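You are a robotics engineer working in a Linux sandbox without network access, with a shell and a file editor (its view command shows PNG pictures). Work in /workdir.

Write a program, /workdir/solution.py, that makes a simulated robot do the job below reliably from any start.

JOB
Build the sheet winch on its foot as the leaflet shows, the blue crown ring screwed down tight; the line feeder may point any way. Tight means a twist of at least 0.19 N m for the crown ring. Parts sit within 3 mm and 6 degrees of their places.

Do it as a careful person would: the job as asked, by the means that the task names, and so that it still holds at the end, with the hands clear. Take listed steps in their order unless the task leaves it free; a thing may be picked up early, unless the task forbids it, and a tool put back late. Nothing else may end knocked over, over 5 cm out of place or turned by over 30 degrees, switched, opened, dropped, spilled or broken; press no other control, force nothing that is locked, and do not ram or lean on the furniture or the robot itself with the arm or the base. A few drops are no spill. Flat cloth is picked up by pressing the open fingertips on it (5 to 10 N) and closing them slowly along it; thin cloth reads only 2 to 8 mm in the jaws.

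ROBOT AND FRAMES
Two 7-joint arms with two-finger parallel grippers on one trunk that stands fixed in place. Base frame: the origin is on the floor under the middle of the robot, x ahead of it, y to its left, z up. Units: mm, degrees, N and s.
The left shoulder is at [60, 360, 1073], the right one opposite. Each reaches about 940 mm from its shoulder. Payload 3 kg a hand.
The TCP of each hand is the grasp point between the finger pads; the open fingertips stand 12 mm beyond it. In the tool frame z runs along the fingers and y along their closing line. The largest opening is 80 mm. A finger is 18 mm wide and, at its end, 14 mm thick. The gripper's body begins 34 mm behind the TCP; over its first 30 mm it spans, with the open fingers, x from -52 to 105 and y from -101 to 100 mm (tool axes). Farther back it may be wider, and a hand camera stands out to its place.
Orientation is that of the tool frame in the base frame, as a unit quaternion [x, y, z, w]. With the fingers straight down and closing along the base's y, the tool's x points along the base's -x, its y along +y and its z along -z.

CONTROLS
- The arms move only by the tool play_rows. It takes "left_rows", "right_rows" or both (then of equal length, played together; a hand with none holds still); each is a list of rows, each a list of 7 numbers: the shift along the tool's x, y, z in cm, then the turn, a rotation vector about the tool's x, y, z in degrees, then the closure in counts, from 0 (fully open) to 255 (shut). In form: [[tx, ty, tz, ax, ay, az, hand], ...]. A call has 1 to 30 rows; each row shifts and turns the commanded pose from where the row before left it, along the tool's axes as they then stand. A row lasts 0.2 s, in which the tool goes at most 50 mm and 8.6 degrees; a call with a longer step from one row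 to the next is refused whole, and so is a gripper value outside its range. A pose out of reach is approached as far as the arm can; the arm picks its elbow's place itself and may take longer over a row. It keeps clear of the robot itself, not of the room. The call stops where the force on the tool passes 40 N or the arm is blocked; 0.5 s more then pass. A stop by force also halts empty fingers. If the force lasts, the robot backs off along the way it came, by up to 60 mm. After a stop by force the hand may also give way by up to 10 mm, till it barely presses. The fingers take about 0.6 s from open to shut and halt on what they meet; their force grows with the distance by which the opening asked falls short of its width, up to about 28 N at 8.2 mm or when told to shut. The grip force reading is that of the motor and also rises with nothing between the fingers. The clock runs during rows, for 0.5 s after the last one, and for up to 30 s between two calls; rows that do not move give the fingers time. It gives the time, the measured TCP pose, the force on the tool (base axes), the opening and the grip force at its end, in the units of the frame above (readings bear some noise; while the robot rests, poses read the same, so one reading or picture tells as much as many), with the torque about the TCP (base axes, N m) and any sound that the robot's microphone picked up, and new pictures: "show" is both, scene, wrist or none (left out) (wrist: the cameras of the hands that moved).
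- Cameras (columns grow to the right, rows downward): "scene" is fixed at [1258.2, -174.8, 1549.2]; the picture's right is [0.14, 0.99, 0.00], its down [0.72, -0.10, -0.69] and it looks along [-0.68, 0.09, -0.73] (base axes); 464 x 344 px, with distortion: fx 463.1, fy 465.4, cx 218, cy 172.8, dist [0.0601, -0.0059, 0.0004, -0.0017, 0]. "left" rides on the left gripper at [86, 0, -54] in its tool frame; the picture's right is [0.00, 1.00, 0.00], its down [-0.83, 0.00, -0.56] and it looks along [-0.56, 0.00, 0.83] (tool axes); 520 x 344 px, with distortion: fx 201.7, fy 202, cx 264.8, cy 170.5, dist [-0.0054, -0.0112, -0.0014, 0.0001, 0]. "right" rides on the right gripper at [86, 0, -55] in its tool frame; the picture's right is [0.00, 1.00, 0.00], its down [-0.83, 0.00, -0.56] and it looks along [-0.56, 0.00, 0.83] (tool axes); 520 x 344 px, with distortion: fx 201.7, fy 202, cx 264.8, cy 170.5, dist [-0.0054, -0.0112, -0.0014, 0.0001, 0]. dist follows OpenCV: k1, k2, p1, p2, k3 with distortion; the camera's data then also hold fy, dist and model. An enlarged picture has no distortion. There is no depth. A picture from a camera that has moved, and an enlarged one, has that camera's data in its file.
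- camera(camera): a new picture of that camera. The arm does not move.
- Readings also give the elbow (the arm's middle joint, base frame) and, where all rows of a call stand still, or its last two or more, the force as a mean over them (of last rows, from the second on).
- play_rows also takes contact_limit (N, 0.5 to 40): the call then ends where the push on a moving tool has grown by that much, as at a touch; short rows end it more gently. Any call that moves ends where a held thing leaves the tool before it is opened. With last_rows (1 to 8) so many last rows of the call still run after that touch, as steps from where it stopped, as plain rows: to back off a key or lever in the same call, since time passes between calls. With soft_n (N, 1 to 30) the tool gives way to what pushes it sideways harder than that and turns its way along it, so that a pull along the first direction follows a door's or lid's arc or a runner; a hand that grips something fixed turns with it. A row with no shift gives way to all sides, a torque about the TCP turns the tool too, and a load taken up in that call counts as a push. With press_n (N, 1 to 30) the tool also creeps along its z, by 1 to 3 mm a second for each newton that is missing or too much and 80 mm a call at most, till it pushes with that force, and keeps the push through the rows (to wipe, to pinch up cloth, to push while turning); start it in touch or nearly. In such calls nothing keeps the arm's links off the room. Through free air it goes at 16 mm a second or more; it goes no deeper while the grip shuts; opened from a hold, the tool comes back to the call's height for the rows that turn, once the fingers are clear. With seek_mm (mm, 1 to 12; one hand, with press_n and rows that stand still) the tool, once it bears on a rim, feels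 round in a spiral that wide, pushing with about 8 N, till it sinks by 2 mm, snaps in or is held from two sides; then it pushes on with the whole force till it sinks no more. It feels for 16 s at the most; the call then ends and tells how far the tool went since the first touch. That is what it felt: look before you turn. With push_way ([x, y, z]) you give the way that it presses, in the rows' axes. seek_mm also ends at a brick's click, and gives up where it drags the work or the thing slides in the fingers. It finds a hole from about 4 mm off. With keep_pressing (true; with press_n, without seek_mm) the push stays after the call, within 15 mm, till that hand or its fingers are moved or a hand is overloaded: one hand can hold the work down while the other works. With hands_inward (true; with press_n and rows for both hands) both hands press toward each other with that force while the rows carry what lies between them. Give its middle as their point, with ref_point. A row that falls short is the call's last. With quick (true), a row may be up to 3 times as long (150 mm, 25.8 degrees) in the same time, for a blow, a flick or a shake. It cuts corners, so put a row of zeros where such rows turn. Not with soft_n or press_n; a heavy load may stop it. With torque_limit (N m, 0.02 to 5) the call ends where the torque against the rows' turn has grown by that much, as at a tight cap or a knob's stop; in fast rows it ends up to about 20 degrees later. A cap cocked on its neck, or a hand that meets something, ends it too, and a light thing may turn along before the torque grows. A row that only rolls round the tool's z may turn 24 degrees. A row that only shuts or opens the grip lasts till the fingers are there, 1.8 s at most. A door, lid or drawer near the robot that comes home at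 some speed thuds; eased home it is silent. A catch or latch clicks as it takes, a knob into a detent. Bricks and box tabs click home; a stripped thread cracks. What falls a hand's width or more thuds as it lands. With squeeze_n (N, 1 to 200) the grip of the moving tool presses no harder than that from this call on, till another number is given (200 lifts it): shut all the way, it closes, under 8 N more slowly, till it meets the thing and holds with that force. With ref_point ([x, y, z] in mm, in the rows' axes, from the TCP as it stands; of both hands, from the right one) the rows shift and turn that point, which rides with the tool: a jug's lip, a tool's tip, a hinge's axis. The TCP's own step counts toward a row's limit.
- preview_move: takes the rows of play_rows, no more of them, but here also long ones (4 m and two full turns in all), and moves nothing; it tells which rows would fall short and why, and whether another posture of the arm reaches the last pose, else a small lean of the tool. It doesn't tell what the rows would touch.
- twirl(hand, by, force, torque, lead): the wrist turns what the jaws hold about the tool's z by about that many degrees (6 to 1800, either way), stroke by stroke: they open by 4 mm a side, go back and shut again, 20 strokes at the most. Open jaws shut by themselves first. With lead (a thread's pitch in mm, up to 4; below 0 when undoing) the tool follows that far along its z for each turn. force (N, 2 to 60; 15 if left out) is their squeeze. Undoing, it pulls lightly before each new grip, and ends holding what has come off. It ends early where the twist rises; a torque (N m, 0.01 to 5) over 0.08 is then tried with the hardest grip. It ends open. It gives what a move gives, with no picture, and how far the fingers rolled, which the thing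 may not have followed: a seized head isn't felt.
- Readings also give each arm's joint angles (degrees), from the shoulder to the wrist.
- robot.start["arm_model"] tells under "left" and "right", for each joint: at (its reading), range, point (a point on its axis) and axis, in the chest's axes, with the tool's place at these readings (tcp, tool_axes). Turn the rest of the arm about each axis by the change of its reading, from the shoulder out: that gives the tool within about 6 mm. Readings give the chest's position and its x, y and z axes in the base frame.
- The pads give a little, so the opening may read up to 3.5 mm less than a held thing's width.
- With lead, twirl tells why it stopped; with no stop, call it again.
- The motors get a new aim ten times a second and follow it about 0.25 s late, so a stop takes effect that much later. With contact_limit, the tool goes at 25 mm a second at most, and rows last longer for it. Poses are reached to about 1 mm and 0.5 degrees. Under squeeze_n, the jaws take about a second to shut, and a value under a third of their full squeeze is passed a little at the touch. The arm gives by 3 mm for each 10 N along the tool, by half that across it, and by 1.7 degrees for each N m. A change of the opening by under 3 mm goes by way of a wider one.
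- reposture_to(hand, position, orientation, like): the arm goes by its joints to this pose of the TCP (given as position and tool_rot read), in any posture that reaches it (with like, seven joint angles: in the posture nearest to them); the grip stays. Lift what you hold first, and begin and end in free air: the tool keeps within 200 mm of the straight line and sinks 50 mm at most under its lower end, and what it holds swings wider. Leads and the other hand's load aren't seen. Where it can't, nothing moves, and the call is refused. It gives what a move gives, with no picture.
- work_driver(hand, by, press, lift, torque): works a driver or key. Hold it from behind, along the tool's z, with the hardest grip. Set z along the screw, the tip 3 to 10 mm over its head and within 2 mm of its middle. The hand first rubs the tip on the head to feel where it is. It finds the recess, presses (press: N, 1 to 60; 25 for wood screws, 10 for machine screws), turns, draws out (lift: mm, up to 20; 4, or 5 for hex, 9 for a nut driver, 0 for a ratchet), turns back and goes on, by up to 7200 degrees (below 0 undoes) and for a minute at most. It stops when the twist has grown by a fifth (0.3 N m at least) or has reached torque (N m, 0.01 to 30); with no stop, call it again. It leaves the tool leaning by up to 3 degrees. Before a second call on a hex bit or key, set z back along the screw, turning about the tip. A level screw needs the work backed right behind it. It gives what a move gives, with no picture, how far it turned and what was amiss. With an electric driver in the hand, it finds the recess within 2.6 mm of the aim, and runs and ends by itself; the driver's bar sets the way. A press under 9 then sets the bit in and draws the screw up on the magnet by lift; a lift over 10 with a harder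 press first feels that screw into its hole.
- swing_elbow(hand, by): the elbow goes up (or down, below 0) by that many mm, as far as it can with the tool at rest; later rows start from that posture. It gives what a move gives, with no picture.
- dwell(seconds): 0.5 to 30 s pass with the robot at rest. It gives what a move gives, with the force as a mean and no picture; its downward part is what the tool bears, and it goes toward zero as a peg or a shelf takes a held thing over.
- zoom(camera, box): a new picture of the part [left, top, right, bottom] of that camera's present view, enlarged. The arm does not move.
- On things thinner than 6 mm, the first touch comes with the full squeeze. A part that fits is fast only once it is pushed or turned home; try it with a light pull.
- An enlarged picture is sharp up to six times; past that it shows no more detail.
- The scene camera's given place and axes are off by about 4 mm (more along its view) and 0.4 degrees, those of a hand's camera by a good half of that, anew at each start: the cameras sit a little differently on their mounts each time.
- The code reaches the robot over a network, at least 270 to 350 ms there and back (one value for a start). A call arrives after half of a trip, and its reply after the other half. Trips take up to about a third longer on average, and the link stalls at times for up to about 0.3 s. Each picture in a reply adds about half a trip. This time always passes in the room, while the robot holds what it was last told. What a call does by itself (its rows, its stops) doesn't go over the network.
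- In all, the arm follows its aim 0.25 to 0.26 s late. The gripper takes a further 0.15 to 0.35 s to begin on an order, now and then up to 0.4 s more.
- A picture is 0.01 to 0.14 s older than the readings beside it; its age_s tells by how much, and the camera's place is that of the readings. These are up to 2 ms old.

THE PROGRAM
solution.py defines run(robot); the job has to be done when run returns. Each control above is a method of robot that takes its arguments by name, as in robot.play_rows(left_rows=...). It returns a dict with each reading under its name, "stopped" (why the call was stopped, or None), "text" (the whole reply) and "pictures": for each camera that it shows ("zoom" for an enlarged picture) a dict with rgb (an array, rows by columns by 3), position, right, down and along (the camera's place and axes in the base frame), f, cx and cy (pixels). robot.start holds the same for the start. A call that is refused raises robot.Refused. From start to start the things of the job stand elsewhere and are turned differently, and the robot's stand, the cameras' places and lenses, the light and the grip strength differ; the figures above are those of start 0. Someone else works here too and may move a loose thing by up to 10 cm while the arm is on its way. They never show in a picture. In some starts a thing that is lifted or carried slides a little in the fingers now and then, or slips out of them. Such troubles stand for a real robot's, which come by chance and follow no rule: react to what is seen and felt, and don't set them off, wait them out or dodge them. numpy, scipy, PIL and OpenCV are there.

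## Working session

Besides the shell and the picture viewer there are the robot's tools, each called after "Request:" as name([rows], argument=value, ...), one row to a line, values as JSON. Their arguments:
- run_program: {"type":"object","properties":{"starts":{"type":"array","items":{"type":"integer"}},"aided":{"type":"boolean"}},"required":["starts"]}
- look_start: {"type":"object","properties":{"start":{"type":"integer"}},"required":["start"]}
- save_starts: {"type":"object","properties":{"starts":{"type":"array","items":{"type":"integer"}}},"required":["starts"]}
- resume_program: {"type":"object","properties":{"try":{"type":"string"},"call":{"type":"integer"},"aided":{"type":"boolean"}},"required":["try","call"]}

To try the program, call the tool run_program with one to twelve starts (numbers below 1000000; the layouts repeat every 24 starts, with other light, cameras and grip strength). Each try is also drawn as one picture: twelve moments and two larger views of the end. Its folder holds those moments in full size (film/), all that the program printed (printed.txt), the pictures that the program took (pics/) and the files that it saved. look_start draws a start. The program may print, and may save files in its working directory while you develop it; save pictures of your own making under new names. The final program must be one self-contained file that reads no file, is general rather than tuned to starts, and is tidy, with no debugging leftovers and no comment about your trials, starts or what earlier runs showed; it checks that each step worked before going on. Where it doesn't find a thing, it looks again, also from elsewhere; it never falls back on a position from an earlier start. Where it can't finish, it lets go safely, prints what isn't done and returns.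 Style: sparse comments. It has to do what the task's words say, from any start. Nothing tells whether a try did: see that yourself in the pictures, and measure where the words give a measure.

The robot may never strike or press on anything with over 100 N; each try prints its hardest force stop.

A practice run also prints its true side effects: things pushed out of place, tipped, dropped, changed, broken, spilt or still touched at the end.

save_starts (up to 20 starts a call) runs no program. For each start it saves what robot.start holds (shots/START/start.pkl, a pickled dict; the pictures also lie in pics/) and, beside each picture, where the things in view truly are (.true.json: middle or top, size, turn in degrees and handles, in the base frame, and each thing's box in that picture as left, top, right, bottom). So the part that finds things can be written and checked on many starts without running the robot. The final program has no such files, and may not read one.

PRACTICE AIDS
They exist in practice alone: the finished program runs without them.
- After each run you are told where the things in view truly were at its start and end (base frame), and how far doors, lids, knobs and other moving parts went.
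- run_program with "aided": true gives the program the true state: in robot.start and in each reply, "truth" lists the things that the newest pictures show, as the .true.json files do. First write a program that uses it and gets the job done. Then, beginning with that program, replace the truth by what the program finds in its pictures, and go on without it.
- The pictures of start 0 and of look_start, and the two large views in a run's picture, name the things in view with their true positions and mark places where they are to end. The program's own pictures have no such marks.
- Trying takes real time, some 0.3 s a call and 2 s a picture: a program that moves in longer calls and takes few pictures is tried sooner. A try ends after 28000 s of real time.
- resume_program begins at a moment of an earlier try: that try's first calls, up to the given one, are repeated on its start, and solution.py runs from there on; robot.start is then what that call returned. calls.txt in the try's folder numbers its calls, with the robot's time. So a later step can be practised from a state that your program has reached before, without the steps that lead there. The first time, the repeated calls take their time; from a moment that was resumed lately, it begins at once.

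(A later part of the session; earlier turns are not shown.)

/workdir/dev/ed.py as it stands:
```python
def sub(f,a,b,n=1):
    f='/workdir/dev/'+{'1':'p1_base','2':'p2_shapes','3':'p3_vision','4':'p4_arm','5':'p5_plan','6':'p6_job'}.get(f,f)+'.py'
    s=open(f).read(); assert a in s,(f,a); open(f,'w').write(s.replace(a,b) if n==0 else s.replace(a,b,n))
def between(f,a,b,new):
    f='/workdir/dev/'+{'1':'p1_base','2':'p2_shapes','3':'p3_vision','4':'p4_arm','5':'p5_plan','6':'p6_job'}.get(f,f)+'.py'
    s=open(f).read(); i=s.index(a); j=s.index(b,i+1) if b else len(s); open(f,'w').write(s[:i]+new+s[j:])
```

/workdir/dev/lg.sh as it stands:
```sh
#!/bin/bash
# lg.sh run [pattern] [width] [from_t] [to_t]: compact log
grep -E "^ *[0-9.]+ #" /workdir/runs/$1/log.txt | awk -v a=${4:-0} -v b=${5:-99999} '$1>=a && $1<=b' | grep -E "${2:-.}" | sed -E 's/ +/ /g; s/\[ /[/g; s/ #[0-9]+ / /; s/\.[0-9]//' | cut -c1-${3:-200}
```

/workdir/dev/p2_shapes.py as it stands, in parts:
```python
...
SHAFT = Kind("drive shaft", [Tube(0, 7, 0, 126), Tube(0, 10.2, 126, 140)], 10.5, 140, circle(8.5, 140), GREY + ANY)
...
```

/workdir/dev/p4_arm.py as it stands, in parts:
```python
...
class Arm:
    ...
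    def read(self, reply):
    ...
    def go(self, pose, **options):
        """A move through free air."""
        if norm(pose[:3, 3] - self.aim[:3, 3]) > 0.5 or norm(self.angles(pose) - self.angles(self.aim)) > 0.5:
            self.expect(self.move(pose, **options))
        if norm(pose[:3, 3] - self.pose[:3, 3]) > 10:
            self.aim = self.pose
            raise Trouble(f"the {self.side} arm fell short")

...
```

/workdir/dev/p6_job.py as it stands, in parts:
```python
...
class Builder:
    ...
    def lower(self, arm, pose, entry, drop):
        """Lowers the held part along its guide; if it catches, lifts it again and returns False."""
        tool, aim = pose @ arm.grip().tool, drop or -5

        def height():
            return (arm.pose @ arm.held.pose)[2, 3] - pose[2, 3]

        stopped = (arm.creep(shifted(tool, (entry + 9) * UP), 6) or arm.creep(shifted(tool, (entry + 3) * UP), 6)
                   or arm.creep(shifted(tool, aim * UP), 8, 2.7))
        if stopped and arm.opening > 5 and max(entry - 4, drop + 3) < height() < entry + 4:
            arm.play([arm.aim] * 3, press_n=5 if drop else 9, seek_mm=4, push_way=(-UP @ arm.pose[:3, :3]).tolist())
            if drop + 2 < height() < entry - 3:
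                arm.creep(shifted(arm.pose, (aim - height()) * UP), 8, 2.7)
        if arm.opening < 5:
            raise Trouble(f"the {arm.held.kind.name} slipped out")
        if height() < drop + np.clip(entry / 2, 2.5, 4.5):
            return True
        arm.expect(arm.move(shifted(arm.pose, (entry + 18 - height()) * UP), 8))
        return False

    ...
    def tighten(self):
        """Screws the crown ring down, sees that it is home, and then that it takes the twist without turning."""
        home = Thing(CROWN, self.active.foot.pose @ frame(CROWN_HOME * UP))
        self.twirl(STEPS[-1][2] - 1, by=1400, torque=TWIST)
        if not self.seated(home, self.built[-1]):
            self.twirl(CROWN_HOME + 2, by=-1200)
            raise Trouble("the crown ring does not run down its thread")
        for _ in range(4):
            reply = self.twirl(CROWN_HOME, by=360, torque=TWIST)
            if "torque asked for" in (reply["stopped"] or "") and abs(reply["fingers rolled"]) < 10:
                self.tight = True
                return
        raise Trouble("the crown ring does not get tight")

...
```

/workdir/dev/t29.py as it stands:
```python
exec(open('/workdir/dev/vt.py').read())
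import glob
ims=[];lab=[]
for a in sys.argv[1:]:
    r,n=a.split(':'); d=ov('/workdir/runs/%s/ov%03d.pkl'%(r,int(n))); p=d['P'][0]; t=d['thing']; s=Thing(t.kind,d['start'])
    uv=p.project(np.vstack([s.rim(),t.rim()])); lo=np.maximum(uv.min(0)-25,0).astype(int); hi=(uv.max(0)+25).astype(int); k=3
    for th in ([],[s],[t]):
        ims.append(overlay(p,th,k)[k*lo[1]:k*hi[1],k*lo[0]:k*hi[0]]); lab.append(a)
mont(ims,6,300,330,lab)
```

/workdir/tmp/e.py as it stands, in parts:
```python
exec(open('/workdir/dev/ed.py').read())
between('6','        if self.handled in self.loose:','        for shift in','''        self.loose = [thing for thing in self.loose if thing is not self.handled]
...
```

Request:
run_program(starts=[81,72,97,98,100,101,103,104,105,108,111,114], aided=true)

```text
start 81: the program ran to its end; ended at 993 s after 488 calls; force stops 0; side effects: none; picture: runs/029_start81/film.png
truly, at the start (base frame, mm): gear pin middle [380.0, -33.0, 738.0], turned 159.0 degrees; winch gear middle [448.0, -60.0, 732.0], turned -8.0 degrees; roller cage middle [332.0, 207.0, 736.0], turned 117.0 degrees; gear pin middle [574.0, -54.0, 738.0], turned -62.0 degrees; winch gear middle [616.0, 198.0, 732.0], turned -38.0 degrees; roller cage middle [432.0, -146.0, 736.0], turned -113.0 degrees; thrust ring middle [495.0, 204.0, 729.0], turned 12.0 degrees; bearing spacer middle [487.0, 38.0, 730.0], turned 118.0 degrees; winch drum middle [811.0, 150.0, 765.0], turned -170.0 degrees; tailing jaw middle [860.0, -123.0, 739.0], turned -4.0 degrees; line feeder middle [687.0, -49.0, 747.0], turned -13.0 degrees; drive shaft middle [620.0, -110.0, 799.0], turned 0.0 degrees; crown ring middle [765.0, -164.0, 734.0], turned 78.0 degrees; winch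 parts block middle [610.0, -110.0, 748.0], turned 0.0 degrees; leaflet middle [550.0, 367.0, 858.0], turned -5.0 degrees
truly, at the end (base frame, mm): gear pin middle [573.0, 50.0, 750.0], turned -139.0 degrees; winch gear middle [573.0, 51.0, 754.0], turned -137.0 degrees; gear pin middle [647.0, 50.0, 751.0], turned 169.0 degrees; winch gear middle [648.0, 50.0, 754.0], turned 43.0 degrees; roller cage middle [610.0, 50.0, 785.0], turned -106.0 degrees; thrust ring middle [610.0, 51.0, 770.0], turned -76.0 degrees; bearing spacer middle [610.0, 51.0, 801.0], turned 142.0 degrees; winch drum middle [611.0, 51.0, 789.0], turned -170.0 degrees; tailing jaw middle [610.0, 51.0, 842.0], turned -4.0 degrees; line feeder middle [598.0, 45.0, 849.0], turned -156.0 degrees; drive shaft middle [611.0, 50.0, 817.0], turned -8.0 degrees; crown ring middle [610.0, 50.0, 875.0], turned 79.0 degrees
MB 275 built 13 tight True t 992.9 ['0:e feeder cannot reach its place as it is held']

start 72: the program ran to its end; ended at 890 s after 450 calls; force stops 0; side effects: none; picture: runs/029_start72/film.png
truly, at the start (base frame, mm): gear pin middle [819.0, -148.0, 738.0], turned 82.0 degrees; winch gear middle [428.0, -4.0, 732.0], turned -59.0 degrees; roller cage middle [288.0, 198.0, 736.0], turned 133.0 degrees; gear pin middle [401.0, 102.0, 738.0], turned 89.0 degrees; winch gear middle [322.0, 94.0, 732.0], turned -146.0 degrees; roller cage middle [320.0, -34.0, 736.0], turned -68.0 degrees; thrust ring middle [471.0, 174.0, 729.0], turned -103.0 degrees; bearing spacer middle [406.0, -77.0, 730.0], turned -17.0 degrees; winch drum middle [819.0, 156.0, 765.0], turned -10.0 degrees; tailing jaw middle [816.0, -36.0, 739.0], turned 164.0 degrees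; line feeder middle [614.0, -164.0, 730.0], turned -171.0 degrees; drive shaft middle [620.0, -110.0, 799.0], turned 0.0 degrees; crown ring middle [771.0, -125.0, 734.0], turned -4.0 degrees; leaflet middle [528.0, 355.0, 858.0], turned 3.0 degrees; winch parts block middle [610.0, -110.0, 748.0], turned 0.0 degrees
truly, at the end (base frame, mm): gear pin middle [648.0, 50.0, 751.0], turned -100.0 degrees; winch gear middle [574.0, 50.0, 754.0], turned 167.0 degrees; thrust ring middle [610.0, 50.0, 770.0], turned -103.0 degrees; winch drum middle [610.0, 49.0, 789.0], turned -22.0 degrees; tailing jaw middle [610.0, 51.0, 842.0], turned 164.0 degrees; line feeder middle [598.0, 53.0, 849.0], turned 170.0 degrees; drive shaft middle [609.0, 50.0, 817.0], turned 1.0 degrees; crown ring middle [610.0, 50.0, 875.0], turned -10.0 degrees
MB 277 built 13 tight True t 889.4 ['11:l; the commanded pose is now the measured one']

start 97: the program ran to its end; ended at 925 s after 452 calls; force stops 0; side effects: none; picture: runs/029_start97/film.png
truly, at the start (base frame, mm): gear pin middle [477.0, 104.0, 738.0], turned 142.0 degrees; winch gear middle [382.0, -172.0, 732.0], turned -87.0 degrees; roller cage middle [544.0, 197.0, 736.0], turned -57.0 degrees; gear pin middle [775.0, 7.0, 738.0], turned 57.0 degrees; winch gear middle [326.0, 87.0, 732.0], turned -115.0 degrees; roller cage middle [417.0, -22.0, 736.0], turned 158.0 degrees; thrust ring middle [339.0, -30.0, 729.0], turned -115.0 degrees; bearing spacer middle [415.0, 80.0, 730.0], turned -138.0 degrees; winch drum middle [813.0, 149.0, 765.0], turned -97.0 degrees; tailing jaw middle [838.0, -3.0, 739.0], turned 5.0 degrees; line feeder middle [469.0, -54.0, 730.0], turned -146.0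 degrees; drive shaft middle [578.0, -123.0, 799.0], turned -4.0 degrees; crown ring middle [750.0, -91.0, 734.0], turned 94.0 degrees; leaflet middle [629.0, 354.0, 858.0], turned -4.0 degrees; winch parts block middle [568.0, -122.0, 748.0], turned -4.0 degrees
truly, at the end (base frame, mm): gear pin middle [646.0, 50.0, 751.0], turned 98.0 degrees; winch gear middle [646.0, 50.0, 754.0], turned -135.0 degrees; roller cage middle [609.0, 50.0, 817.0], turned -52.0 degrees; winch gear middle [572.0, 50.0, 754.0], turned 154.0 degrees; roller cage middle [609.0, 50.0, 785.0], turned 153.0 degrees; thrust ring middle [610.0, 50.0, 770.0], turned -114.0 degrees; bearing spacer middle [610.0, 50.0, 801.0], turned -131.0 degrees; winch drum middle [609.0, 50.0, 789.0], turned -97.0 degrees; tailing jaw middle [610.0, 51.0, 842.0], turned -1.0 degrees; line feeder middle [598.0, 44.0, 849.0], turned -155.0 degrees; drive shaft middle [609.0, 50.0, 817.0], turned 1.0 degrees; crown ring middle [610.0, 50.0, 875.0], turned 88.0 degrees
MB 264 built 13 tight True t 925.1 ['10:l; the commanded pose is now the measured one']

start 98: the program ran to its end; ended at 998 s after 467 calls; force stops 0; side effects: none; picture: runs/029_start98/film.png
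truly, at the start (base frame, mm): gear pin middle [729.0, -44.0, 738.0], turned -132.0 degrees; winch gear middle [448.0, 65.0, 732.0], turned 173.0 degrees; roller cage middle [365.0, -25.0, 736.0], turned -167.0 degrees; gear pin middle [595.0, -69.0, 738.0], turned 73.0 degrees; winch gear middle [404.0, 235.0, 732.0], turned 92.0 degrees; roller cage middle [444.0, -23.0, 736.0], turned -59.0 degrees; thrust ring middle [488.0, 183.0, 729.0], turned -139.0 degrees; bearing spacer middle [322.0, 229.0, 730.0], turned 58.0 degrees; winch drum middle [797.0, 138.0, 765.0], turned -55.0 degrees; tailing jaw middle [828.0, -31.0, 739.0], turned -29.0 degrees; line feeder middle [339.0, -107.0, 730.0], turned -79.0 degrees; drive shaft middle [620.0, -110.0, 799.0], turned 0.0 degrees; crown ring middle [847.0, -132.0, 734.0], turned 78.0 degrees; leaflet middle [658.0, 374.0, 858.0], turned -1.0 degrees; winch parts block middle [610.0, -110.0, 748.0], turned 0.0 degrees
truly, at the end (base frame, mm): gear pin middle [573.0, 50.0, 750.0], turned -130.0 degrees; winch gear middle [573.0, 51.0, 754.0], turned -88.0 degrees; gear pin middle [647.0, 50.0, 750.0], turned 25.0 degrees; roller cage middle [610.0, 50.0, 785.0], turned -60.0 degrees; thrust ring middle [610.0, 50.0, 770.0], turned -175.0 degrees; winch drum middle [610.0, 49.0, 789.0], turned 126.0 degrees; tailing jaw middle [611.0, 50.0, 842.0], turned -23.0 degrees; line feeder middle [612.0, 37.0, 849.0], turned -85.0 degrees; drive shaft middle [611.0, 50.0, 817.0], turned 0.0 degrees; crown ring middle [610.0, 50.0, 875.0], turned 59.0 degrees
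MB 265 built 13 tight True t 997.9 ['8:l; the commanded pose is now the measured one']

start 100: the program ran to its end; ended at 770 s after 383 calls; force stops 0; side effects: none; picture: runs/029_start100/film.png
truly, at the start (base frame, mm): gear pin middle [408.0, 48.0, 738.0], turned 178.0 degrees; winch gear middle [329.0, 90.0, 732.0], turned -40.0 degrees; roller cage middle [427.0, -29.0, 736.0], turned -172.0 degrees; gear pin middle [481.0, -12.0, 738.0], turned 117.0 degrees; winch gear middle [436.0, -125.0, 732.0], turned -100.0 degrees; roller cage middle [457.0, 174.0, 736.0], turned 97.0 degrees; thrust ring middle [543.0, 208.0, 729.0], turned 177.0 degrees; bearing spacer middle [467.0, 51.0, 730.0], turned 119.0 degrees; winch drum middle [813.0, 133.0, 765.0], turned -19.0 degrees; tailing jaw middle [791.0, -123.0, 739.0], turned 4.0 degrees; line feeder middle [643.0, 215.0, 730.0], turned -89.0 degrees; drive shaft middle [614.0, -109.0, 799.0], turned 0.0 degrees; crown ring middle [828.0, -22.0, 734.0], turned 11.0 degrees; leaflet middle [676.0, 367.0, 858.0], turned -2.0 degrees; winch parts block middle [604.0, -109.0, 748.0], turned 0.0 degrees
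truly, at the end (base frame, mm): roller cage middle [611.0, 50.0, 817.0], turned -173.0 degrees; gear pin middle [573.0, 50.0, 751.0], turned -179.0 degrees; winch gear middle [648.0, 50.0, 754.0], turned -10.0 degrees; roller cage middle [611.0, 50.0, 785.0], turned 91.0 degrees; thrust ring middle [610.0, 50.0, 770.0], turned 171.0 degrees; bearing spacer middle [610.0, 50.0, 801.0], turned 114.0 degrees; winch drum middle [611.0, 50.0, 789.0], turned 11.0 degrees; tailing jaw middle [610.0, 51.0, 842.0], turned 7.0 degrees; line feeder middle [598.0, 55.0, 849.0], turned 158.0 degrees; drive shaft middle [610.0, 49.0, 817.0], turned 0.0 degrees; crown ring middle [610.0, 50.0, 875.0], turned 24.0 degrees
MB 273 built 13 tight True t 770.3 []

start 101: the program ran to its end; ended at 1903 s after 842 calls; force stops 0; side effects: none; picture: runs/029_start101/film.png
truly, at the start (base frame, mm): gear pin middle [554.0, 244.0, 738.0], turned 143.0 degrees; winch gear middle [852.0, 222.0, 732.0], turned 97.0 degrees; roller cage middle [747.0, 208.0, 736.0], turned 126.0 degrees; gear pin middle [792.0, 139.0, 738.0], turned 135.0 degrees; winch gear middle [560.0, 164.0, 732.0], turned -118.0 degrees; roller cage middle [604.0, 290.0, 736.0], turned 12.0 degrees; thrust ring middle [662.0, 148.0, 729.0], turned -102.0 degrees; bearing spacer middle [856.0, 300.0, 730.0], turned -155.0 degrees; winch drum middle [822.0, -187.0, 765.0], turned -113.0 degrees; tailing jaw middle [668.0, -206.0, 739.0], turned -86.0 degrees; line feeder middle [620.0, -8.0, 740.0], turned 104.0 degrees; drive shaft middle [572.0, -67.0, 799.0], turned -92.0 degrees; crown ring middle [530.0, -249.0, 734.0], turned -81.0 degrees; winch parts block middle [573.0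, -57.0, 748.0], turned -92.0 degrees; pump housing middle [702.0, -385.0, 753.0], turned -90.0 degrees; housing nut middle [590.0, -490.0, 739.0], turned -90.0 degrees
truly, at the end (base frame, mm): gear pin middle [750.0, -47.0, 750.0], turned -103.0 degrees; winch gear middle [750.0, 26.0, 754.0], turned -53.0 degrees; roller cage middle [750.0, -9.0, 785.0], turned -53.0 degrees; gear pin middle [750.0, 27.0, 751.0], turned 140.0 degrees; winch gear middle [751.0, -47.0, 754.0], turned -169.0 degrees; roller cage middle [750.0, -10.0, 817.0], turned 65.0 degrees; thrust ring middle [750.0, -10.0, 770.0], turned -75.0 degrees; bearing spacer middle [750.0, -10.0, 801.0], turned -149.0 degrees; winch drum middle [751.0, -9.0, 789.0], turned -113.0 degrees; tailing jaw middle [750.0, -10.0, 842.0], turned -80.0 degrees; line feeder middle [763.0, -11.0, 849.0], turned -5.0 degrees; drive shaft middle [750.0, -9.0, 817.0], turned -156.0 degrees; crown ring middle [750.0, -10.0, 875.0], turned -87.0 degrees; winch parts block middle [573.0, -57.0, 748.0], turned -92.0 degrees; leaflet middle [1062.0, 45.0, 858.0], turned -90.0 degrees; pump housing middle [702.0, -385.0, 753.0], turned -90.0 degrees
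MB 266 built 13 tight False t 1902.7 ['7:the roller cage is not where it was', '13:the crown ring does not get tight', '13:the crown ring does not get tight', '13:the crown ring does not get tight', '13:the crown ring does not get tight', '13:the crown ring does not get tight', '13:the crown ring does not get tight', '13:the crown ring does not get tight']

start 103: the program ran to its end; ended at 1018 s after 487 calls; force stops 0; side effects: none; picture: runs/029_start103/film.png
truly, at the start (base frame, mm): gear pin middle [426.0, 281.0, 738.0], turned 66.0 degrees; winch gear middle [315.0, 187.0, 732.0], turned -40.0 degrees; roller cage middle [313.0, 8.0, 736.0], turned -74.0 degrees; gear pin middle [588.0, -71.0, 738.0], turned -50.0 degrees; winch gear middle [482.0, 93.0, 732.0], turned -135.0 degrees; roller cage middle [481.0, 309.0, 736.0], turned -148.0 degrees; thrust ring middle [422.0, 177.0, 729.0], turned 15.0 degrees; bearing spacer middle [494.0, 196.0, 730.0], turned 156.0 degrees; winch drum middle [822.0, 197.0, 765.0], turned 84.0 degrees; tailing jaw middle [839.0, 55.0, 739.0], turned -8.0 degrees; line feeder middle [379.0, 77.0, 730.0], turned -65.0 degrees; drive shaft middle [596.0, -11.0, 799.0], turned 4.0 degrees; crown ring middle [820.0, -46.0, 734.0], turned -110.0 degrees; leaflet middle [564.0, 456.0, 858.0], turned 0.0 degrees; winch parts block middle [586.0, -12.0, 748.0], turned 4.0 degrees
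truly, at the end (base frame, mm): gear pin middle [573.0, 150.0, 750.0], turned -151.0 degrees; gear pin middle [647.0, 150.0, 750.0], turned -47.0 degrees; winch gear middle [646.0, 150.0, 754.0], turned -174.0 degrees; roller cage middle [610.0, 150.0, 817.0], turned 170.0 degrees; thrust ring middle [610.0, 150.0, 770.0], turned 4.0 degrees; bearing spacer middle [610.0, 150.0, 801.0], turned 132.0 degrees; winch drum middle [611.0, 151.0, 789.0], turned 96.0 degrees; tailing jaw middle [611.0, 150.0, 842.0], turned 4.0 degrees; line feeder middle [602.0, 141.0, 849.0], turned -131.0 degrees; drive shaft middle [609.0, 150.0, 817.0], turned 42.0 degrees; crown ring middle [610.0, 150.0, 875.0], turned -114.0 degrees
MB 259 built 13 tight True t 1017.6 ['11:the drive shaft does not go into its place']

start 104: the program ran to its end; ended at 934 s after 462 calls; force stops 0; side effects: none; picture: runs/029_start104/film.png
truly, at the start (base frame, mm): gear pin middle [400.0, -63.0, 738.0], turned 127.0 degrees; winch gear middle [456.0, -107.0, 732.0], turned -113.0 degrees; roller cage middle [333.0, 207.0, 736.0], turned 22.0 degrees; gear pin middle [355.0, -106.0, 738.0], turned -73.0 degrees; winch gear middle [423.0, 105.0, 732.0], turned 177.0 degrees; roller cage middle [427.0, -18.0, 736.0], turned 177.0 degrees; thrust ring middle [601.0, 185.0, 729.0], turned 146.0 degrees; bearing spacer middle [459.0, 193.0, 730.0], turned -67.0 degrees; winch drum middle [812.0, 149.0, 765.0], turned 159.0 degrees; tailing jaw middle [856.0, -11.0, 739.0], turned 59.0 degrees; line feeder middle [794.0, -145.0, 730.0], turned -26.0 degrees; drive shaft middle [650.0, -122.0, 799.0], turned 4.0 degrees; crown ring middle [830.0, -124.0, 734.0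], turned 149.0 degrees; leaflet middle [606.0, 365.0, 858.0], turned 2.0 degrees; winch parts block middle [640.0, -122.0, 748.0], turned 4.0 degrees
truly, at the end (base frame, mm): gear pin middle [647.0, 50.0, 751.0], turned 8.0 degrees; winch gear middle [647.0, 51.0, 754.0], turned -161.0 degrees; roller cage middle [611.0, 50.0, 817.0], turned 22.0 degrees; gear pin middle [572.0, 50.0, 751.0], turned 152.0 degrees; winch gear middle [572.0, 50.0, 754.0], turned -53.0 degrees; roller cage middle [611.0, 50.0, 785.0], turned 171.0 degrees; thrust ring middle [611.0, 50.0, 770.0], turned 114.0 degrees; bearing spacer middle [611.0, 50.0, 801.0], turned -84.0 degrees; winch drum middle [611.0, 50.0, 789.0], turned -150.0 degrees; tailing jaw middle [610.0, 51.0, 842.0], turned 54.0 degrees; line feeder middle [621.0, 45.0, 849.0], turned -25.0 degrees; drive shaft middle [611.0, 50.0, 817.0], turned 5.0 degrees; crown ring middle [610.0, 50.0, 875.0], turned 150.0 degrees
MB 267 built 13 tight True t 933.7 ['1:l; the commanded pose is now the measured one']

start 105: the program ran to its end; ended at 953 s after 437 calls; force stops 0; side effects: none; picture: runs/029_start105/film.png
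truly, at the start (base frame, mm): gear pin middle [380.0, -33.0, 738.0], turned 159.0 degrees; winch gear middle [448.0, -60.0, 732.0], turned -8.0 degrees; roller cage middle [332.0, 207.0, 736.0], turned 117.0 degrees; gear pin middle [574.0, -54.0, 738.0], turned -62.0 degrees; winch gear middle [616.0, 198.0, 732.0], turned -38.0 degrees; roller cage middle [432.0, -146.0, 736.0], turned -113.0 degrees; thrust ring middle [495.0, 204.0, 729.0], turned 12.0 degrees; bearing spacer middle [487.0, 38.0, 730.0], turned 118.0 degrees; winch drum middle [811.0, 150.0, 765.0], turned -170.0 degrees; tailing jaw middle [860.0, -123.0, 739.0], turned -4.0 degrees; line feeder middle [687.0, -49.0, 747.0], turned -13.0 degrees; drive shaft middle [620.0, -110.0, 799.0], turned 0.0 degrees; crown ring middle [765.0, -164.0, 734.0], turned 78.0 degrees; leaflet middle [550.0, 367.0, 858.0], turned -5.0 degrees; winch parts block middle [610.0, -110.0, 748.0], turned 0.0 degrees
truly, at the end (base frame, mm): winch gear middle [573.0, 49.0, 754.0], turned 87.0 degrees; gear pin middle [647.0, 50.0, 751.0], turned -112.0 degrees; winch gear middle [648.0, 50.0, 754.0], turned -44.0 degrees; roller cage middle [610.0, 50.0, 785.0], turned -107.0 degrees; thrust ring middle [610.0, 50.0, 770.0], turned 11.0 degrees; bearing spacer middle [610.0, 50.0, 801.0], turned 111.0 degrees; winch drum middle [610.0, 50.0, 789.0], turned 22.0 degrees; tailing jaw middle [611.0, 50.0, 842.0], turned -4.0 degrees; line feeder middle [614.0, 38.0, 849.0], turned -72.0 degrees; drive shaft middle [611.0, 50.0, 817.0], turned 11.0 degrees; crown ring middle [610.0, 50.0, 875.0], turned 67.0 degrees
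MB 260 built 13 tight True t 953.0 []

start 108: the program ran to its end; ended at 1002 s after 479 calls; force stops 0; side effects: none; picture: runs/029_start108/film.png
truly, at the start (base frame, mm): gear pin middle [508.0, 170.0, 738.0], turned 31.0 degrees; winch gear middle [460.0, -138.0, 732.0], turned 89.0 degrees; roller cage middle [324.0, -101.0, 736.0], turned 20.0 degrees; gear pin middle [724.0, -162.0, 738.0], turned -57.0 degrees; winch gear middle [449.0, -24.0, 732.0], turned -17.0 degrees; roller cage middle [328.0, 35.0, 736.0], turned -169.0 degrees; thrust ring middle [427.0, 166.0, 729.0], turned 161.0 degrees; bearing spacer middle [573.0, 211.0, 730.0], turned -85.0 degrees; winch drum middle [768.0, 133.0, 765.0], turned 49.0 degrees; tailing jaw middle [839.0, -27.0, 739.0], turned -99.0 degrees; line feeder middle [487.0, 96.0, 730.0], turned -114.0 degrees; drive shaft middle [620.0, -95.0, 799.0], turned 7.0 degrees; crown ring middle [810.0, -127.0, 734.0], turned -103.0 degrees; leaflet middle [650.0, 368.0, 858.0], turned 5.0 degrees; winch parts block middle [610.0, -96.0, 748.0], turned 7.0 degrees
truly, at the end (base frame, mm): winch gear middle [646.0, 51.0, 754.0], turned -178.0 degrees; roller cage middle [610.0, 50.0, 817.0], turned 27.0 degrees; gear pin middle [647.0, 51.0, 751.0], turned -96.0 degrees; winch gear middle [572.0, 51.0, 754.0], turned -152.0 degrees; roller cage middle [610.0, 50.0, 785.0], turned -168.0 degrees; thrust ring middle [610.0, 50.0, 770.0], turned 164.0 degrees; bearing spacer middle [610.0, 50.0, 801.0], turned -85.0 degrees; winch drum middle [609.0, 49.0, 789.0], turned 49.0 degrees; tailing jaw middle [610.0, 51.0, 842.0], turned -99.0 degrees; line feeder middle [606.0, 39.0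, 849.0], turned -111.0 degrees; drive shaft middle [609.0, 50.0, 817.0], turned 0.0 degrees; crown ring middle [610.0, 50.0, 875.0], turned -102.0 degrees
MB 270 built 13 tight True t 1001.4 ['11:the drive shaft does not go into its place']

start 111: the program ran to its end; ended at 891 s after 430 calls; force stops 0; side effects: none; picture: runs/029_start111/film.png
truly, at the start (base frame, mm): gear pin middle [751.0, -142.0, 738.0], turned 22.0 degrees; winch gear middle [567.0, 163.0, 732.0], turned -127.0 degrees; roller cage middle [714.0, 131.0, 736.0], turned 117.0 degrees; gear pin middle [829.0, -143.0, 738.0], turned 98.0 degrees; winch gear middle [616.0, 259.0, 732.0], turned -60.0 degrees; roller cage middle [690.0, 275.0, 736.0], turned -42.0 degrees; thrust ring middle [787.0, 182.0, 729.0], turned 75.0 degrees; bearing spacer middle [880.0, 157.0, 730.0], turned 82.0 degrees; winch drum middle [842.0, -236.0, 765.0], turned -82.0 degrees; tailing jaw middle [673.0, -256.0, 739.0], turned 3.0 degrees; line feeder middle [833.0, 52.0, 736.0], turned 50.0 degrees; drive shaft middle [593.0, -3.0, 799.0], turned -90.0 degrees; crown ring middle [581.0, -244.0, 734.0], turned -64.0 degrees; winch parts block middle [593.0, 7.0, 748.0], turned -90.0 degrees; housing nut middle [590.0, -490.0, 739.0], turned -90.0 degrees; pump housing middle [702.0, -385.0, 753.0], turned -90.0 degrees
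truly, at the end (base frame, mm): gear pin middle [750.0, -47.0, 750.0], turned -29.0 degrees; winch gear middle [749.0, 27.0, 754.0], turned -99.0 degrees; roller cage middle [750.0, -11.0, 817.0], turned 13.0 degrees; gear pin middle [750.0, 27.0, 750.0], turned 102.0 degrees; winch gear middle [749.0, -47.0, 754.0], turned 165.0 degrees; roller cage middle [750.0, -11.0, 785.0], turned 90.0 degrees; thrust ring middle [750.0, -10.0, 770.0], turned 99.0 degrees; bearing spacer middle [750.0, -11.0, 801.0], turned 70.0 degrees; winch drum middle [750.0, -11.0, 789.0], turned -82.0 degrees; tailing jaw middle [750.0, -10.0, 842.0], turned -3.0 degrees; line feeder middle [737.0, -6.0, 849.0], turned 162.0 degrees; drive shaft middle [750.0, -9.0, 817.0], turned -162.0 degrees; crown ring middle [750.0, -10.0, 875.0], turned -69.0 degrees
MB 274 built 13 tight True t 891.0 []

start 114: the program ran to its end; ended at 898 s after 423 calls; force stops 0; side effects: none; picture: runs/029_start114/film.png
truly, at the start (base frame, mm): gear pin middle [659.0, 3.0, 738.0], turned 16.0 degrees; winch gear middle [766.0, 174.0, 732.0], turned 61.0 degrees; roller cage middle [678.0, 143.0, 736.0], turned 170.0 degrees; gear pin middle [610.0, -226.0, 738.0], turned -44.0 degrees; winch gear middle [566.0, 265.0, 732.0], turned -155.0 degrees; roller cage middle [677.0, 219.0, 736.0], turned -7.0 degrees; thrust ring middle [904.0, 229.0, 729.0], turned -8.0 degrees; bearing spacer middle [900.0, 303.0, 730.0], turned 74.0 degrees; winch drum middle [828.0, -221.0, 765.0], turned -26.0 degrees; tailing jaw middle [596.0, -146.0, 739.0], turned -108.0 degrees; line feeder middle [811.0, 82.0, 736.0], turned -68.0 degrees; drive shaft middle [576.0, 25.0, 799.0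], turned -101.0 degrees; crown ring middle [691.0, -272.0, 734.0], turned -50.0 degrees; winch parts block middle [578.0, 35.0, 748.0], turned -101.0 degrees; housing nut middle [590.0, -490.0, 739.0], turned -90.0 degrees; pump housing middle [702.0, -385.0, 753.0], turned -90.0 degrees
truly, at the end (base frame, mm): gear pin middle [750.0, 27.0, 750.0], turned 105.0 degrees; winch gear middle [750.0, 27.0, 754.0], turned 155.0 degrees; roller cage middle [750.0, -10.0, 817.0], turned 147.0 degrees; gear pin middle [750.0, -47.0, 750.0], turned 11.0 degrees; winch gear middle [750.0, -48.0, 754.0], turned 19.0 degrees; roller cage middle [751.0, -10.0, 785.0], turned -43.0 degrees; thrust ring middle [750.0, -10.0, 770.0], turned -34.0 degrees; bearing spacer middle [750.0, -10.0, 801.0], turned 50.0 degrees; winch drum middle [751.0, -9.0, 789.0], turned -20.0 degrees; tailing jaw middle [750.0, -10.0, 842.0], turned -98.0 degrees; line feeder middle [762.0, -11.0, 849.0], turned -6.0 degrees; drive shaft middle [749.0, -10.0, 817.0], turned 179.0 degrees; crown ring middle [750.0, -10.0, 875.0], turned -44.0 degrees
MB 270 built 13 tight True t 898.1 []
```

```bash
cd /workdir; grep -H "· twirl" runs/029*/log.txt | sed -E 's/runs.029_//; s/.log.txt: *[0-9.]+ #[0-9]+ +· twirl (.) \{.hand.: .[a-z]+., .lead.: np.float64\(1.5\),/ \1/; s/STOP.*fingers rolled/rolled/; s/F \[.*o [0-9.]+//; s/the twist at the wrist rose to the torque asked for/OK/' | cut -c1-190 | awk '!/start101/ || n++<9'; for s in 103 108; do bash dev/lg.sh 029_start$s . 260 | grep -A34 "> take drive shaft" | head -34 | tail -n 24 | cut -c1-330; done
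```

```text
start100 r 'by': 1400, 'torque': 0.3} p [609.8, 49.8, 878.7]  rolled: 1069.0 | strokes: 8 | stopped: OK
start100 r 'by': 360, 'torque': 0.3} p [610.5, 49.4, 882.2]  rolled: 1.0 | strokes: 2 | stopped: OK
start101 r 'by': 1400, 'torque': 0.3} p [750.4, -9.6, 882.8]   fingers rolled: 940.0 | strokes: 6
start101 r 'by': 360, 'torque': 0.3} p [750.1, -9.7, 881.5]  rolled: 133.0 | strokes: 3 | stopped: OK
start101 r 'by': 360, 'torque': 0.3} p [750.4, -11.3, 881.8]  rolled: 17.0 | strokes: 2 | stopped: OK
start101 r 'by': 360, 'torque': 0.3} p [750.0, -10.0, 882.2]  rolled: 17.0 | strokes: 2 | stopped: OK
start101 r 'by': 360, 'torque': 0.3} p [750.2, -10.5, 881.7]  rolled: 17.0 | strokes: 2 | stopped: OK
start101 r 'by': 1400, 'torque': 0.3} p [750.1, -10.6, 885.5]  rolled: 17.0 | strokes: 2 | stopped: OK
start101 r 'by': 360, 'torque': 0.3} p [750.2, -10.4, 882.0]  rolled: 18.0 | strokes: 2 | stopped: OK
start101 r 'by': 360, 'torque': 0.3} p [750.2, -10.5, 882.4]  rolled: 17.0 | strokes: 2 | stopped: OK
start101 r 'by': 360, 'torque': 0.3} p [750.1, -10.3, 882.5]  rolled: 17.0 | strokes: 2 | stopped: OK
start103 r 'by': 1400, 'torque': 0.3} p [610.1, 149.7, 881.2]   fingers rolled: 980.0 | strokes: 6
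start103 r 'by': 360, 'torque': 0.3} p [610.0, 150.0, 882.2]  rolled: 88.0 | strokes: 3 | stopped: OK
start103 r 'by': 360, 'torque': 0.3} p [610.8, 150.2, 882.8]  rolled: 2.0 | strokes: 2 | stopped: OK
start104 r 'by': 1400, 'torque': 0.3} p [609.9, 50.1, 881.3]  rolled: 1071.0 | strokes: 8 | stopped: OK
start104 r 'by': 360, 'torque': 0.3} p [610.5, 50.0, 883.0]  rolled: 1.0 | strokes: 2 | stopped: OK
start105 r 'by': 1400, 'torque': 0.3} p [609.9, 50.3, 882.9]   fingers rolled: 960.0 | strokes: 6
start105 r 'by': 360, 'torque': 0.3} p [610.1, 50.3, 882.7]  rolled: 114.0 | strokes: 3 | stopped: OK
start105 r 'by': 360, 'torque': 0.3} p [610.0, 50.2, 881.7]  rolled: 16.0 | strokes: 2 | stopped: OK
start105 r 'by': 360, 'torque': 0.3} p [609.6, 50.6, 882.6]  rolled: 1.0 | strokes: 2 | stopped: OK
start108 r 'by': 1400, 'torque': 0.3} p [609.6, 50.1, 881.1]  rolled: 1062.0 | strokes: 8 | stopped: OK
start108 r 'by': 360, 'torque': 0.3} p [610.8, 50.5, 882.9]  rolled: 2.0 | strokes: 2 | stopped: OK
start111 r 'by': 1400, 'torque': 0.3} p [750.1, -9.7, 881.2]   fingers rolled: 940.0 | strokes: 6
start111 r 'by': 360, 'torque': 0.3} p [750.1, -9.9, 881.8]  rolled: 141.0 | strokes: 3 | stopped: OK
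start111 r 'by': 360, 'torque': 0.3} p [749.3, -9.7, 882.2]  rolled: 2.0 | strokes: 2 | stopped: OK
start114 r 'by': 1400, 'torque': 0.3} p [750.0, -9.6, 880.7]   fingers rolled: 940.0 | strokes: 6
start114 r 'by': 360, 'torque': 0.3} p [750.0, -10.4, 881.3]  rolled: 120.0 | strokes: 3 | stopped: OK
start114 r 'by': 360, 'torque': 0.3} p [750.1, -9.9, 882.4]  rolled: 1.0 | strokes: 2 | stopped: OK
start72 r 'by': 1400, 'torque': 0.3} p [610.0, 49.8, 881.3]   fingers rolled: 1010.0 | strokes: 7
start72 r 'by': 360, 'torque': 0.3} p [610.3, 49.5, 882.2]  rolled: 68.0 | strokes: 3 | stopped: OK
start72 r 'by': 360, 'torque': 0.3} p [609.8, 50.1, 882.6]  rolled: 1.0 | strokes: 2 | stopped: OK
start81 r 'by': 1400, 'torque': 0.3} p [609.9, 49.6, 880.9]   fingers rolled: 990.0 | strokes: 7
start81 r 'by': 360, 'torque': 0.3} p [610.0, 50.3, 882.4]  rolled: 82.0 | strokes: 3 | stopped: OK
start81 r 'by': 360, 'torque': 0.3} p [610.6, 50.7, 881.8]  rolled: 1.0 | strokes: 2 | stopped: OK
start97 r 'by': 1400, 'torque': 0.3} p [609.9, 50.5, 880.1]   fingers rolled: 1010.0 | strokes: 7
start97 r 'by': 360, 'torque': 0.3} p [610.1, 49.6, 881.9]  rolled: 64.0 | strokes: 3 | stopped: OK
start97 r 'by': 360, 'torque': 0.3} p [609.8, 49.8, 882.6]  rolled: 15.0 | strokes: 2 | stopped: OK
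start97 r 'by': 360, 'torque': 0.3} p [609.7, 50.1, 882.5]  rolled: 0.0 | strokes: 2 | stopped: OK
start98 r 'by': 1400, 'torque': 0.3} p [610.1, 49.7, 881.9]   fingers rolled: 950.0 | strokes: 6
start98 r 'by': 360, 'torque': 0.3} p [610.0, 50.1, 882.2]  rolled: 120.0 | strokes: 3 | stopped: OK
start98 r 'by': 360, 'torque': 0.3} p [610.4, 50.8, 882.5]  rolled: 1.0 | strokes: 2 | stopped: OK
 606 ~ ov049 drive shaft@[611.1 150.3 891.5] tilt1 m0.48 moved [-0.7 -1.2 -0.2]
 606 ~ ov050 drive shaft@[611.1 150.4 891.5] tilt1 m0.48 moved [-0.7 -1.1 -0.2]
 606 < look_in_hand 1.39 cpu0
 606 < hover ([610.7 151.2 747. ][96. 0. -180.], 0.00) cpu0
 606 > lower right, [610.7 151.2 747. ][96. 0. -180.], 126.20, 0.00 
 608 creep to [610.2 153.5 1023.9] err [-0.4 -0.3 -0.3] [-0.1 0.1 0.3] lag [0.7 -0.3 0.1] F [0.3 -0.1 -1. ]
 609 creep to [610.2 153.5 1017.9] err [-0.7 -0.4 0.1] [-0.1 0.1 0.3] lag [0. -0.7 0.3] F [0.3 -0.4 -1.4]
 619 · play_ r {'contact_limit': 8} p [610.0, 153.5, 909.0] F [-1.0, -2.6, -2.4] o 20.4 STOP stopped in row 13 (right hand): the forc stopped in row 13 (right hand): the force on the tool changed by as much as was asked; the commanded pose now lies on the row'
 619 creep to [610.2 153.5 883.7] err [0.1 0.9 25.1] [-0.2 -0.1 -0.2] lag [0. 0. 0.] F [-1. -2.6 -2.4]
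 623 < lower False cpu0
 623 > hover right, Goal 
 623 > look_in_hand right 
 623 ~ ov051 drive shaft@[611.4 150.7 889.8] tilt2 m0.51 moved [-0.2 -3.2 -0.5]
 623 ~ ov052 drive shaft@[611.4 150.7 889.7] tilt2 m0.51 moved [-0.2 -3.2 -0.6]
 623 < look_in_hand 3.26 cpu0
 623 < hover ([610.7 151.2 747. ][96. 0. -180.], 0.00) cpu0
 623 > lower right, [610.7 151.2 747. ][96. 0. -180.], 126.20, 0.00 
 625 creep to [610.3 152.8 1024.4] err [-0.3 -0.3 0.5] [0.1 -0. -0.3] lag [0. 1.6 -0.7] F [-1. -0.1 -1.5]
 626 creep to [610.3 152.8 1018.4] err [0.1 0.3 -0.2] [0.1 -0. -0.1] lag [0.1 1.8 -0.9] F [0.6 0.4 -2.7]
 637 · play_ r {'contact_limit': 8} p [610.6, 152.8, 900.6] F [0.2, -0.2, -2.4] o 20.4 STOP stopped in row 15 (right hand): the forc stopped in row 15 (right hand): the force on the tool changed by as much as was asked; the commanded pose now lies on the row's
 637 creep to [610.3 152.8 884.2] err [0.6 1. 16.2] [-0.2 0.4 -0.2] lag [0. 0. 0.] F [0.2 -0.2 -2.4]
 641 < lower False cpu0
 641 > hover right, Goal 
 641 > look_in_hand right 
 573 ~ ov049 drive shaft@[611.5 50.6 890.7] tilt1 m0.49 moved [1.2 -0.2 -0.4]
 573 ~ ov050 drive shaft@[611.5 50.6 890.7] tilt1 m0.49 moved [1.1 -0.2 -0.5]
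 573 < look_in_hand 1.33 cpu0
 573 < hover ([610.6 49.7 747. ][-168. 0. 180.], 0.00) cpu0
 573 > lower right, [610.6 49.7 747. ][-168. 0. 180.], 126.20, 0.00 
 575 creep to [611.5 50. 1024.3] err [0.2 -0.9 -0.8] [-0.2 -0. 0.1] lag [-0. 0.3 -0.4] F [-0.3 0. -1.2]
 576 creep to [611.5 50. 1018.3] err [-0.3 -0.5 -0.4] [-0.2 -0. 0.1] lag [-0.4 -0.1 -0.7] F [0.5 -0.1 -3.1]
 587 · play_ r {'contact_limit': 8} p [611.0, 50.6, 899.6] F [-2.2, -1.4, -2.4] o 20.1 STOP stopped in row 17 (right hand): the forc stopped in row 17 (right hand): the force on the tool changed by as much as was asked; the commanded pose now lies on the row's
 587 creep to [611.5 50. 884.1] err [-0. -0.4 15.1] [0. 0.4 0.1] lag [0. 0. 0.] F [-2.2 -1.4 -2.4]
 591 < lower False cpu0
 591 > hover right, Goal 
 591 > look_in_hand right 
 591 ~ ov051 drive shaft@[610.2 49. 893. ] tilt0 m0.45 moved [1. 0.3 -0. ]
 591 ~ ov052 drive shaft@[610.2 49. 892.9] tilt0 m0.45 moved [1.1 0.3 -0. ]
 591 < look_in_hand 1.08 cpu0
 591 < hover ([610.6 49.7 747. ][-168. 0. 180.], 0.00) cpu0
 591 > lower right, [610.6 49.7 747. ][-168. 0. 180.], 126.20, 0.00 
 593 creep to [611.7 50. 1024.3] err [0.2 -0.2 0.2] [0.2 -0.1 0.1] lag [-0. -1.1 1.7] F [0.6 0.8 -2.8]
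 595 creep to [611.7 50. 1018.3] err [-0.1 1.3 -0.9] [-0.3 -0.2 -0.3] lag [-0.1 0.1 0.8] F [0.5 0.4 -1.6]
 604 · play_ r {'contact_limit': 8} p [610.8, 51.0, 920.4] F [0.4, -0.9, -2.3] o 20.1 STOP stopped in row 9 (right hand): the force stopped in row 9 (right hand): the force on the tool changed by as much as was asked; the commanded pose now lies on the row's l
 604 creep to [611.7 50. 884.1] err [-0.5 0.1 36. ] [-0.4 -0.1 0.1] lag [0. 0. 0.] F [0.4 -0.9 -2.3]
 608 < lower False cpu0
 608 > hover right, Goal 
 608 > look_in_hand right 
```

```bash
cd /workdir && python - <<'E'
exec(open('/workdir/dev/ed.py').read())
sub('6','''abs(reply["fingers rolled"]) < 10:''','''abs(reply["fingers rolled"]) < 30:''')
sub('6','''        if height() < drop + np.clip(entry / 2, 2.5, 4.5):
            return True''','''        # A shaft that binds deep in its bore rights itself and slides home once it is let go.
        if height() < (50 if arm.held.kind is SHAFT else drop + np.clip(entry / 2, 2.5, 4.5)):
            return True''')
E
for s in 81 105; do bash dev/lg.sh 029_start$s . 210 100 330 | grep -v "creep\|fingers\|views\|seen\|rss" | awk '/~ ov/{n++; if(n>3)next} !/~ ov/{n=0} {print}' | grep -B100 -m1 "take gear pin" | tail -n 42; echo; done
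```

```text
 107 ~ ov001 line feeder@[675. -41.5 743.2] tilt150 m0.52 moved [0.9 0.4 -1.4]
 107 ~ ov002 line feeder@[674.8 -37.5 736.3] tilt30 m0.49 moved [-0. -0. -0.]
 107 ~ ov003 line feeder@[675. -41.5 743.2] tilt150 m0.52 moved [-0.1 0. -0. ]
 107 < study (line feeder@[675. -41.5 743.2] tilt150 m0.52) cpu0
 107 < survey None cpu10
 107 < recover None cpu10
 107 > advance 
 107 > make_way line feeder@[675. -41.5 743.2] tilt150 m0.52 {'wanted': False}
 107 > set_aside line feeder@[675. -41.5 743.2] tilt150 m0.52, False 
 107 > plan_aside line feeder@[675. -41.5 743.2] tilt150 m0.52, False 
 107 < plan_aside (pick(right w42 play10 [672.6 -42.9 752.9][124. 16. 14.] c16), [417.3 5.6 771.8][-120. 0. -90.]) cpu0
 107 > take line feeder@[675. -41.5 743.2] tilt150 m0.52, pick(right w42 play10 [672.6 -42.9 752.9][124. 16. 14.] c16) 
 115 ~ ov004 line feeder@[674.9 -41.1 742.6] tilt149 m0.57 moved [-0.1 0.4 -0.6]
 124 > hover right, Goal 
 132 > look_in_hand right 
 132 ~ ov005 line feeder@[417.3 5.9 790.9] tilt91 m0.08 moved [-0.6 0.5 1.2]
 132 ~ ov006 line feeder@[418.9 6.2 783.5] tilt58 m0.20 moved [0.8 0.3 -9.4]
 132 ~ ov007 line feeder@[417.9 6. 793.3] tilt60 m0.12 moved [-0.1 0.4 1.2]
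 132 < look_in_hand 6.64 cpu0
 132 !! hover Trouble('the line feeder cannot reach its place as it is held') truth: feed[421, 12, 774] t90
 132 > recover 
 132 > free_hand 
 143 > look_in_hand right 
 143 ~ ov015 line feeder@[409.2 149.8 763.4] tilt178 m0.54 moved [1.3 0.5 1.2]
 143 ~ ov016 line feeder@[409.1 149.9 762.9] tilt175 m0.56 moved [1.2 0.6 0.7]
 143 < look_in_hand 2.88 cpu0
 143 > set_down right, [408.3 148.9 733. ][-100. 0. 0.] 
 147 · play_ r {'contact_limit': 3} p [400.9, 143.4, 741.3] F [-1.1, -0.5, 1.3] o 39.7 STOP stopped in row 4 (right hand): the force stopped in row 4 (right hand): the force on the tool changed by as much as wa
 151 > survey 
 151 > study line feeder@[675. -41.5 743.2] tilt150 m0.52, 0.35 
 166 ~ ov017 line feeder@[675.2 -43.7 743.2] tilt152 m-0.01 moved [0.2 -2.2 0. ]
 166 ~ ov018 line feeder@[676.8 -42.8 730.7] tilt49 m0.06 moved [0.1 -0.5 -0.4]
 166 ~ ov019 line feeder@[675.7 -48.1 736.8] tilt129 m0.06 moved [-0.5 0.3 0.5]
 166 < study () cpu1
 204 > find_moved list 
 204 newness [424.7 135.9 737. ] 1.55
 220 hunt ov020 line feeder [424.7 135.9 737. ] -> line feeder@[406.9 148.3 734. ] tilt179 m1.13 [406.9 161.4 740.9] cpu5 truth: feed[409, 161, 740] t180
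 220 < find_moved None cpu5
 220 < survey None cpu8
 220 < recover None cpu8
 220 > advance 
 220 > take gear pin@[380.8 -31.4 725. ] tilt0 m0.42, pick(left w10 play10 [374.9 -29.5 752.4][162. -0. 20.] c2) 

 107 ~ ov001 line feeder@[672.9 -43.2 743.3] tilt150 m0.51 moved [-0.2 0.7 -0.8]
 107 ~ ov002 line feeder@[672.6 -39.1 736.4] tilt32 m0.48 moved [-0.1 0. -0. ]
 107 ~ ov003 line feeder@[672.9 -43.2 743.3] tilt150 m0.51 moved [-0.1 0.1 0. ]
 107 < study (line feeder@[672.9 -43.2 743.3] tilt150 m0.51) cpu1
 107 < survey None cpu9
 107 < recover None cpu9
 107 > advance 
 107 > make_way line feeder@[672.9 -43.2 743.3] tilt150 m0.51 {'wanted': False}
 107 > set_aside line feeder@[672.9 -43.2 743.3] tilt150 m0.51, False 
 107 > plan_aside line feeder@[672.9 -43.2 743.3] tilt150 m0.51, False 
 107 < plan_aside (pick(right w42 play10 [670.4 -44.7 752.9][124. 17. 14.] c16), [411.7 225.6 771.8][60. 0. -90.]) cpu0
 107 > take line feeder@[672.9 -43.2 743.3] tilt150 m0.51, pick(right w42 play10 [670.4 -44.7 752.9][124. 17. 14.] c16) 
 116 ~ ov004 line feeder@[672.5 -42.8 742.9] tilt150 m0.57 moved [-0.4 0.4 -0.4]
 125 > hover right, Goal 
 133 > look_in_hand right 
 133 ~ ov005 line feeder@[411.2 226.1 790.1] tilt91 m0.23 moved [-0.7 0.9 -1.6]
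 133 ~ ov006 line feeder@[411.9 225.8 787. ] tilt59 m0.24 moved [0.1 0.8 -8.6]
 133 ~ ov007 line feeder@[412. 226.9 789.2] tilt70 m0.27 moved [0.1 1.6 -5.4]
 133 < look_in_hand 2.28 cpu0
 133 < hover ([411.3 225.2 771.8][70. 0. -90.], 0.00) cpu0
 133 > set_down right, [411.3 225.2 771.8][70. 0. -90.] 
 137 · play_ r {'contact_limit': 3} p [412.1, 215.4, 778.8] F [-0.1, -0.6, -0.9] o 39.8 STOP stopped in row 4 (right hand): the force stopped in row 4 (right hand): the force on the tool changed by as much as w
 141 > study line feeder@[411.3 225.2 771.8] tilt90 m0.00 
 157 ~ ov015 line feeder@[414.2 223.9 771.4] tilt90 m0.33 moved [2.9 -1.3 -0.4]
 157 ~ ov016 line feeder@[416.9 222.9 770.3] tilt90 m0.32 moved [0.1 -0.2 1.1]
 157 ~ ov017 line feeder@[419.5 230.5 770.1] tilt91 m0.27 moved [0. -0.2 1. ]
 157 < study (line feeder@[414.2 223.9 771.4] tilt90 m0.33) cpu1
 157 < set_aside True cpu2
 157 > advance 
 157 > take gear pin@[380.2 -33.4 725. ] tilt0 m0.41, pick(left w10 play10 [374.4 -31.5 752.4][162. -0. 20.] c2) 
```

```bash
cd /workdir && python dev/t29.py 029_start81:5 029_start105:5 027_start81:5 029_start105:15; bash dev/lg.sh 029_start105 . 200 157 1000 | grep -v "creep\|fingers\|views\|seen\|rss" | awk '/~ ov/{n++; if(n>2)next} !/~ ov/{n=0} {print}' | grep -A26 "count_in tailing" | cut -c1-170
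```

```text
 628 > count_in tailing jaw@[608.6 50. 829. ] tilt0 m0.00 
 628 > advance 
 628 > take line feeder@[414.2 223.9 771.4] tilt90 m0.33, pick(left w42 play10 [419.4 234.6 777.4][71. -14. 30.] c12) 
 639 ~ ov058 line feeder@[417. 223.1 771.9] tilt91 m0.46 moved [2.8 -0.9 0.5]
 648 > insert left, Goal 
 648 > hover left, Goal 
 650 REFUSED reposture_to it found no way there; nothing moved {'hand': 'left', 'position': [605.4, 56.3, 924.7], 'orientation': [0.4, 0.8, -0.2, 0.4], 'like': [27.1, 18.
 668 > look_in_hand left 
 668 ~ ov059 line feeder@[610.7 49.8 890.6] tilt0 m0.42 moved [-0.6 0.7 0.5]
 668 ~ ov060 line feeder@[610.7 49.7 890.6] tilt0 m0.42 moved [-0.6 0.6 0.6]
 668 < look_in_hand 1.14 cpu0
 668 < hover ([610.2 49.4 856. ][-72. 0. 180.], 0.00) cpu0
 668 > lower left, [610.2 49.4 856. ][-72. 0. 180.], 17.20, 0.00 
 674 · play_ l {'contact_limit': 8} p [606.1, 55.7, 869.7] F [-0.2, -0.2, 0.3] o 40.4 STOP stopped in row 9 (left hand): the force stopped in row 9 (left hand): the force
 674 < lower True cpu0
 677 < insert [610.2 49.4 856. ][-72. 0. 180.] cpu0
 677 > seated line feeder@[610.2 49.4 856. ] tilt0 m0.00 
 683 ~ ov061 line feeder@[610.2 49.5 858.1] tilt0 m0.52 moved [-0. 0. 2.1]
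 683 < seated True cpu0
 683 > count_in line feeder@[610.2 49.4 856. ] tilt0 m0.00 
 683 > advance 
 683 > take drive shaft@[619.9 -110.3 729. ] tilt0 m0.46, pick(right w21 play10 [621.1 -110.3 870.4][-0. 0. 10.] c1) 
 693 ~ ov062 drive shaft@[619.1 -110.1 729. ] tilt0 m0.62 moved [-0.7 0.2 0. ]
 702 > insert right, Goal 
 702 > hover right, Goal 
 707 > look_in_hand right 
 707 ~ ov063 drive shaft@[608.1 50.3 889.4] tilt0 m0.52 moved [-0.5 -0.2 -1.5]
```

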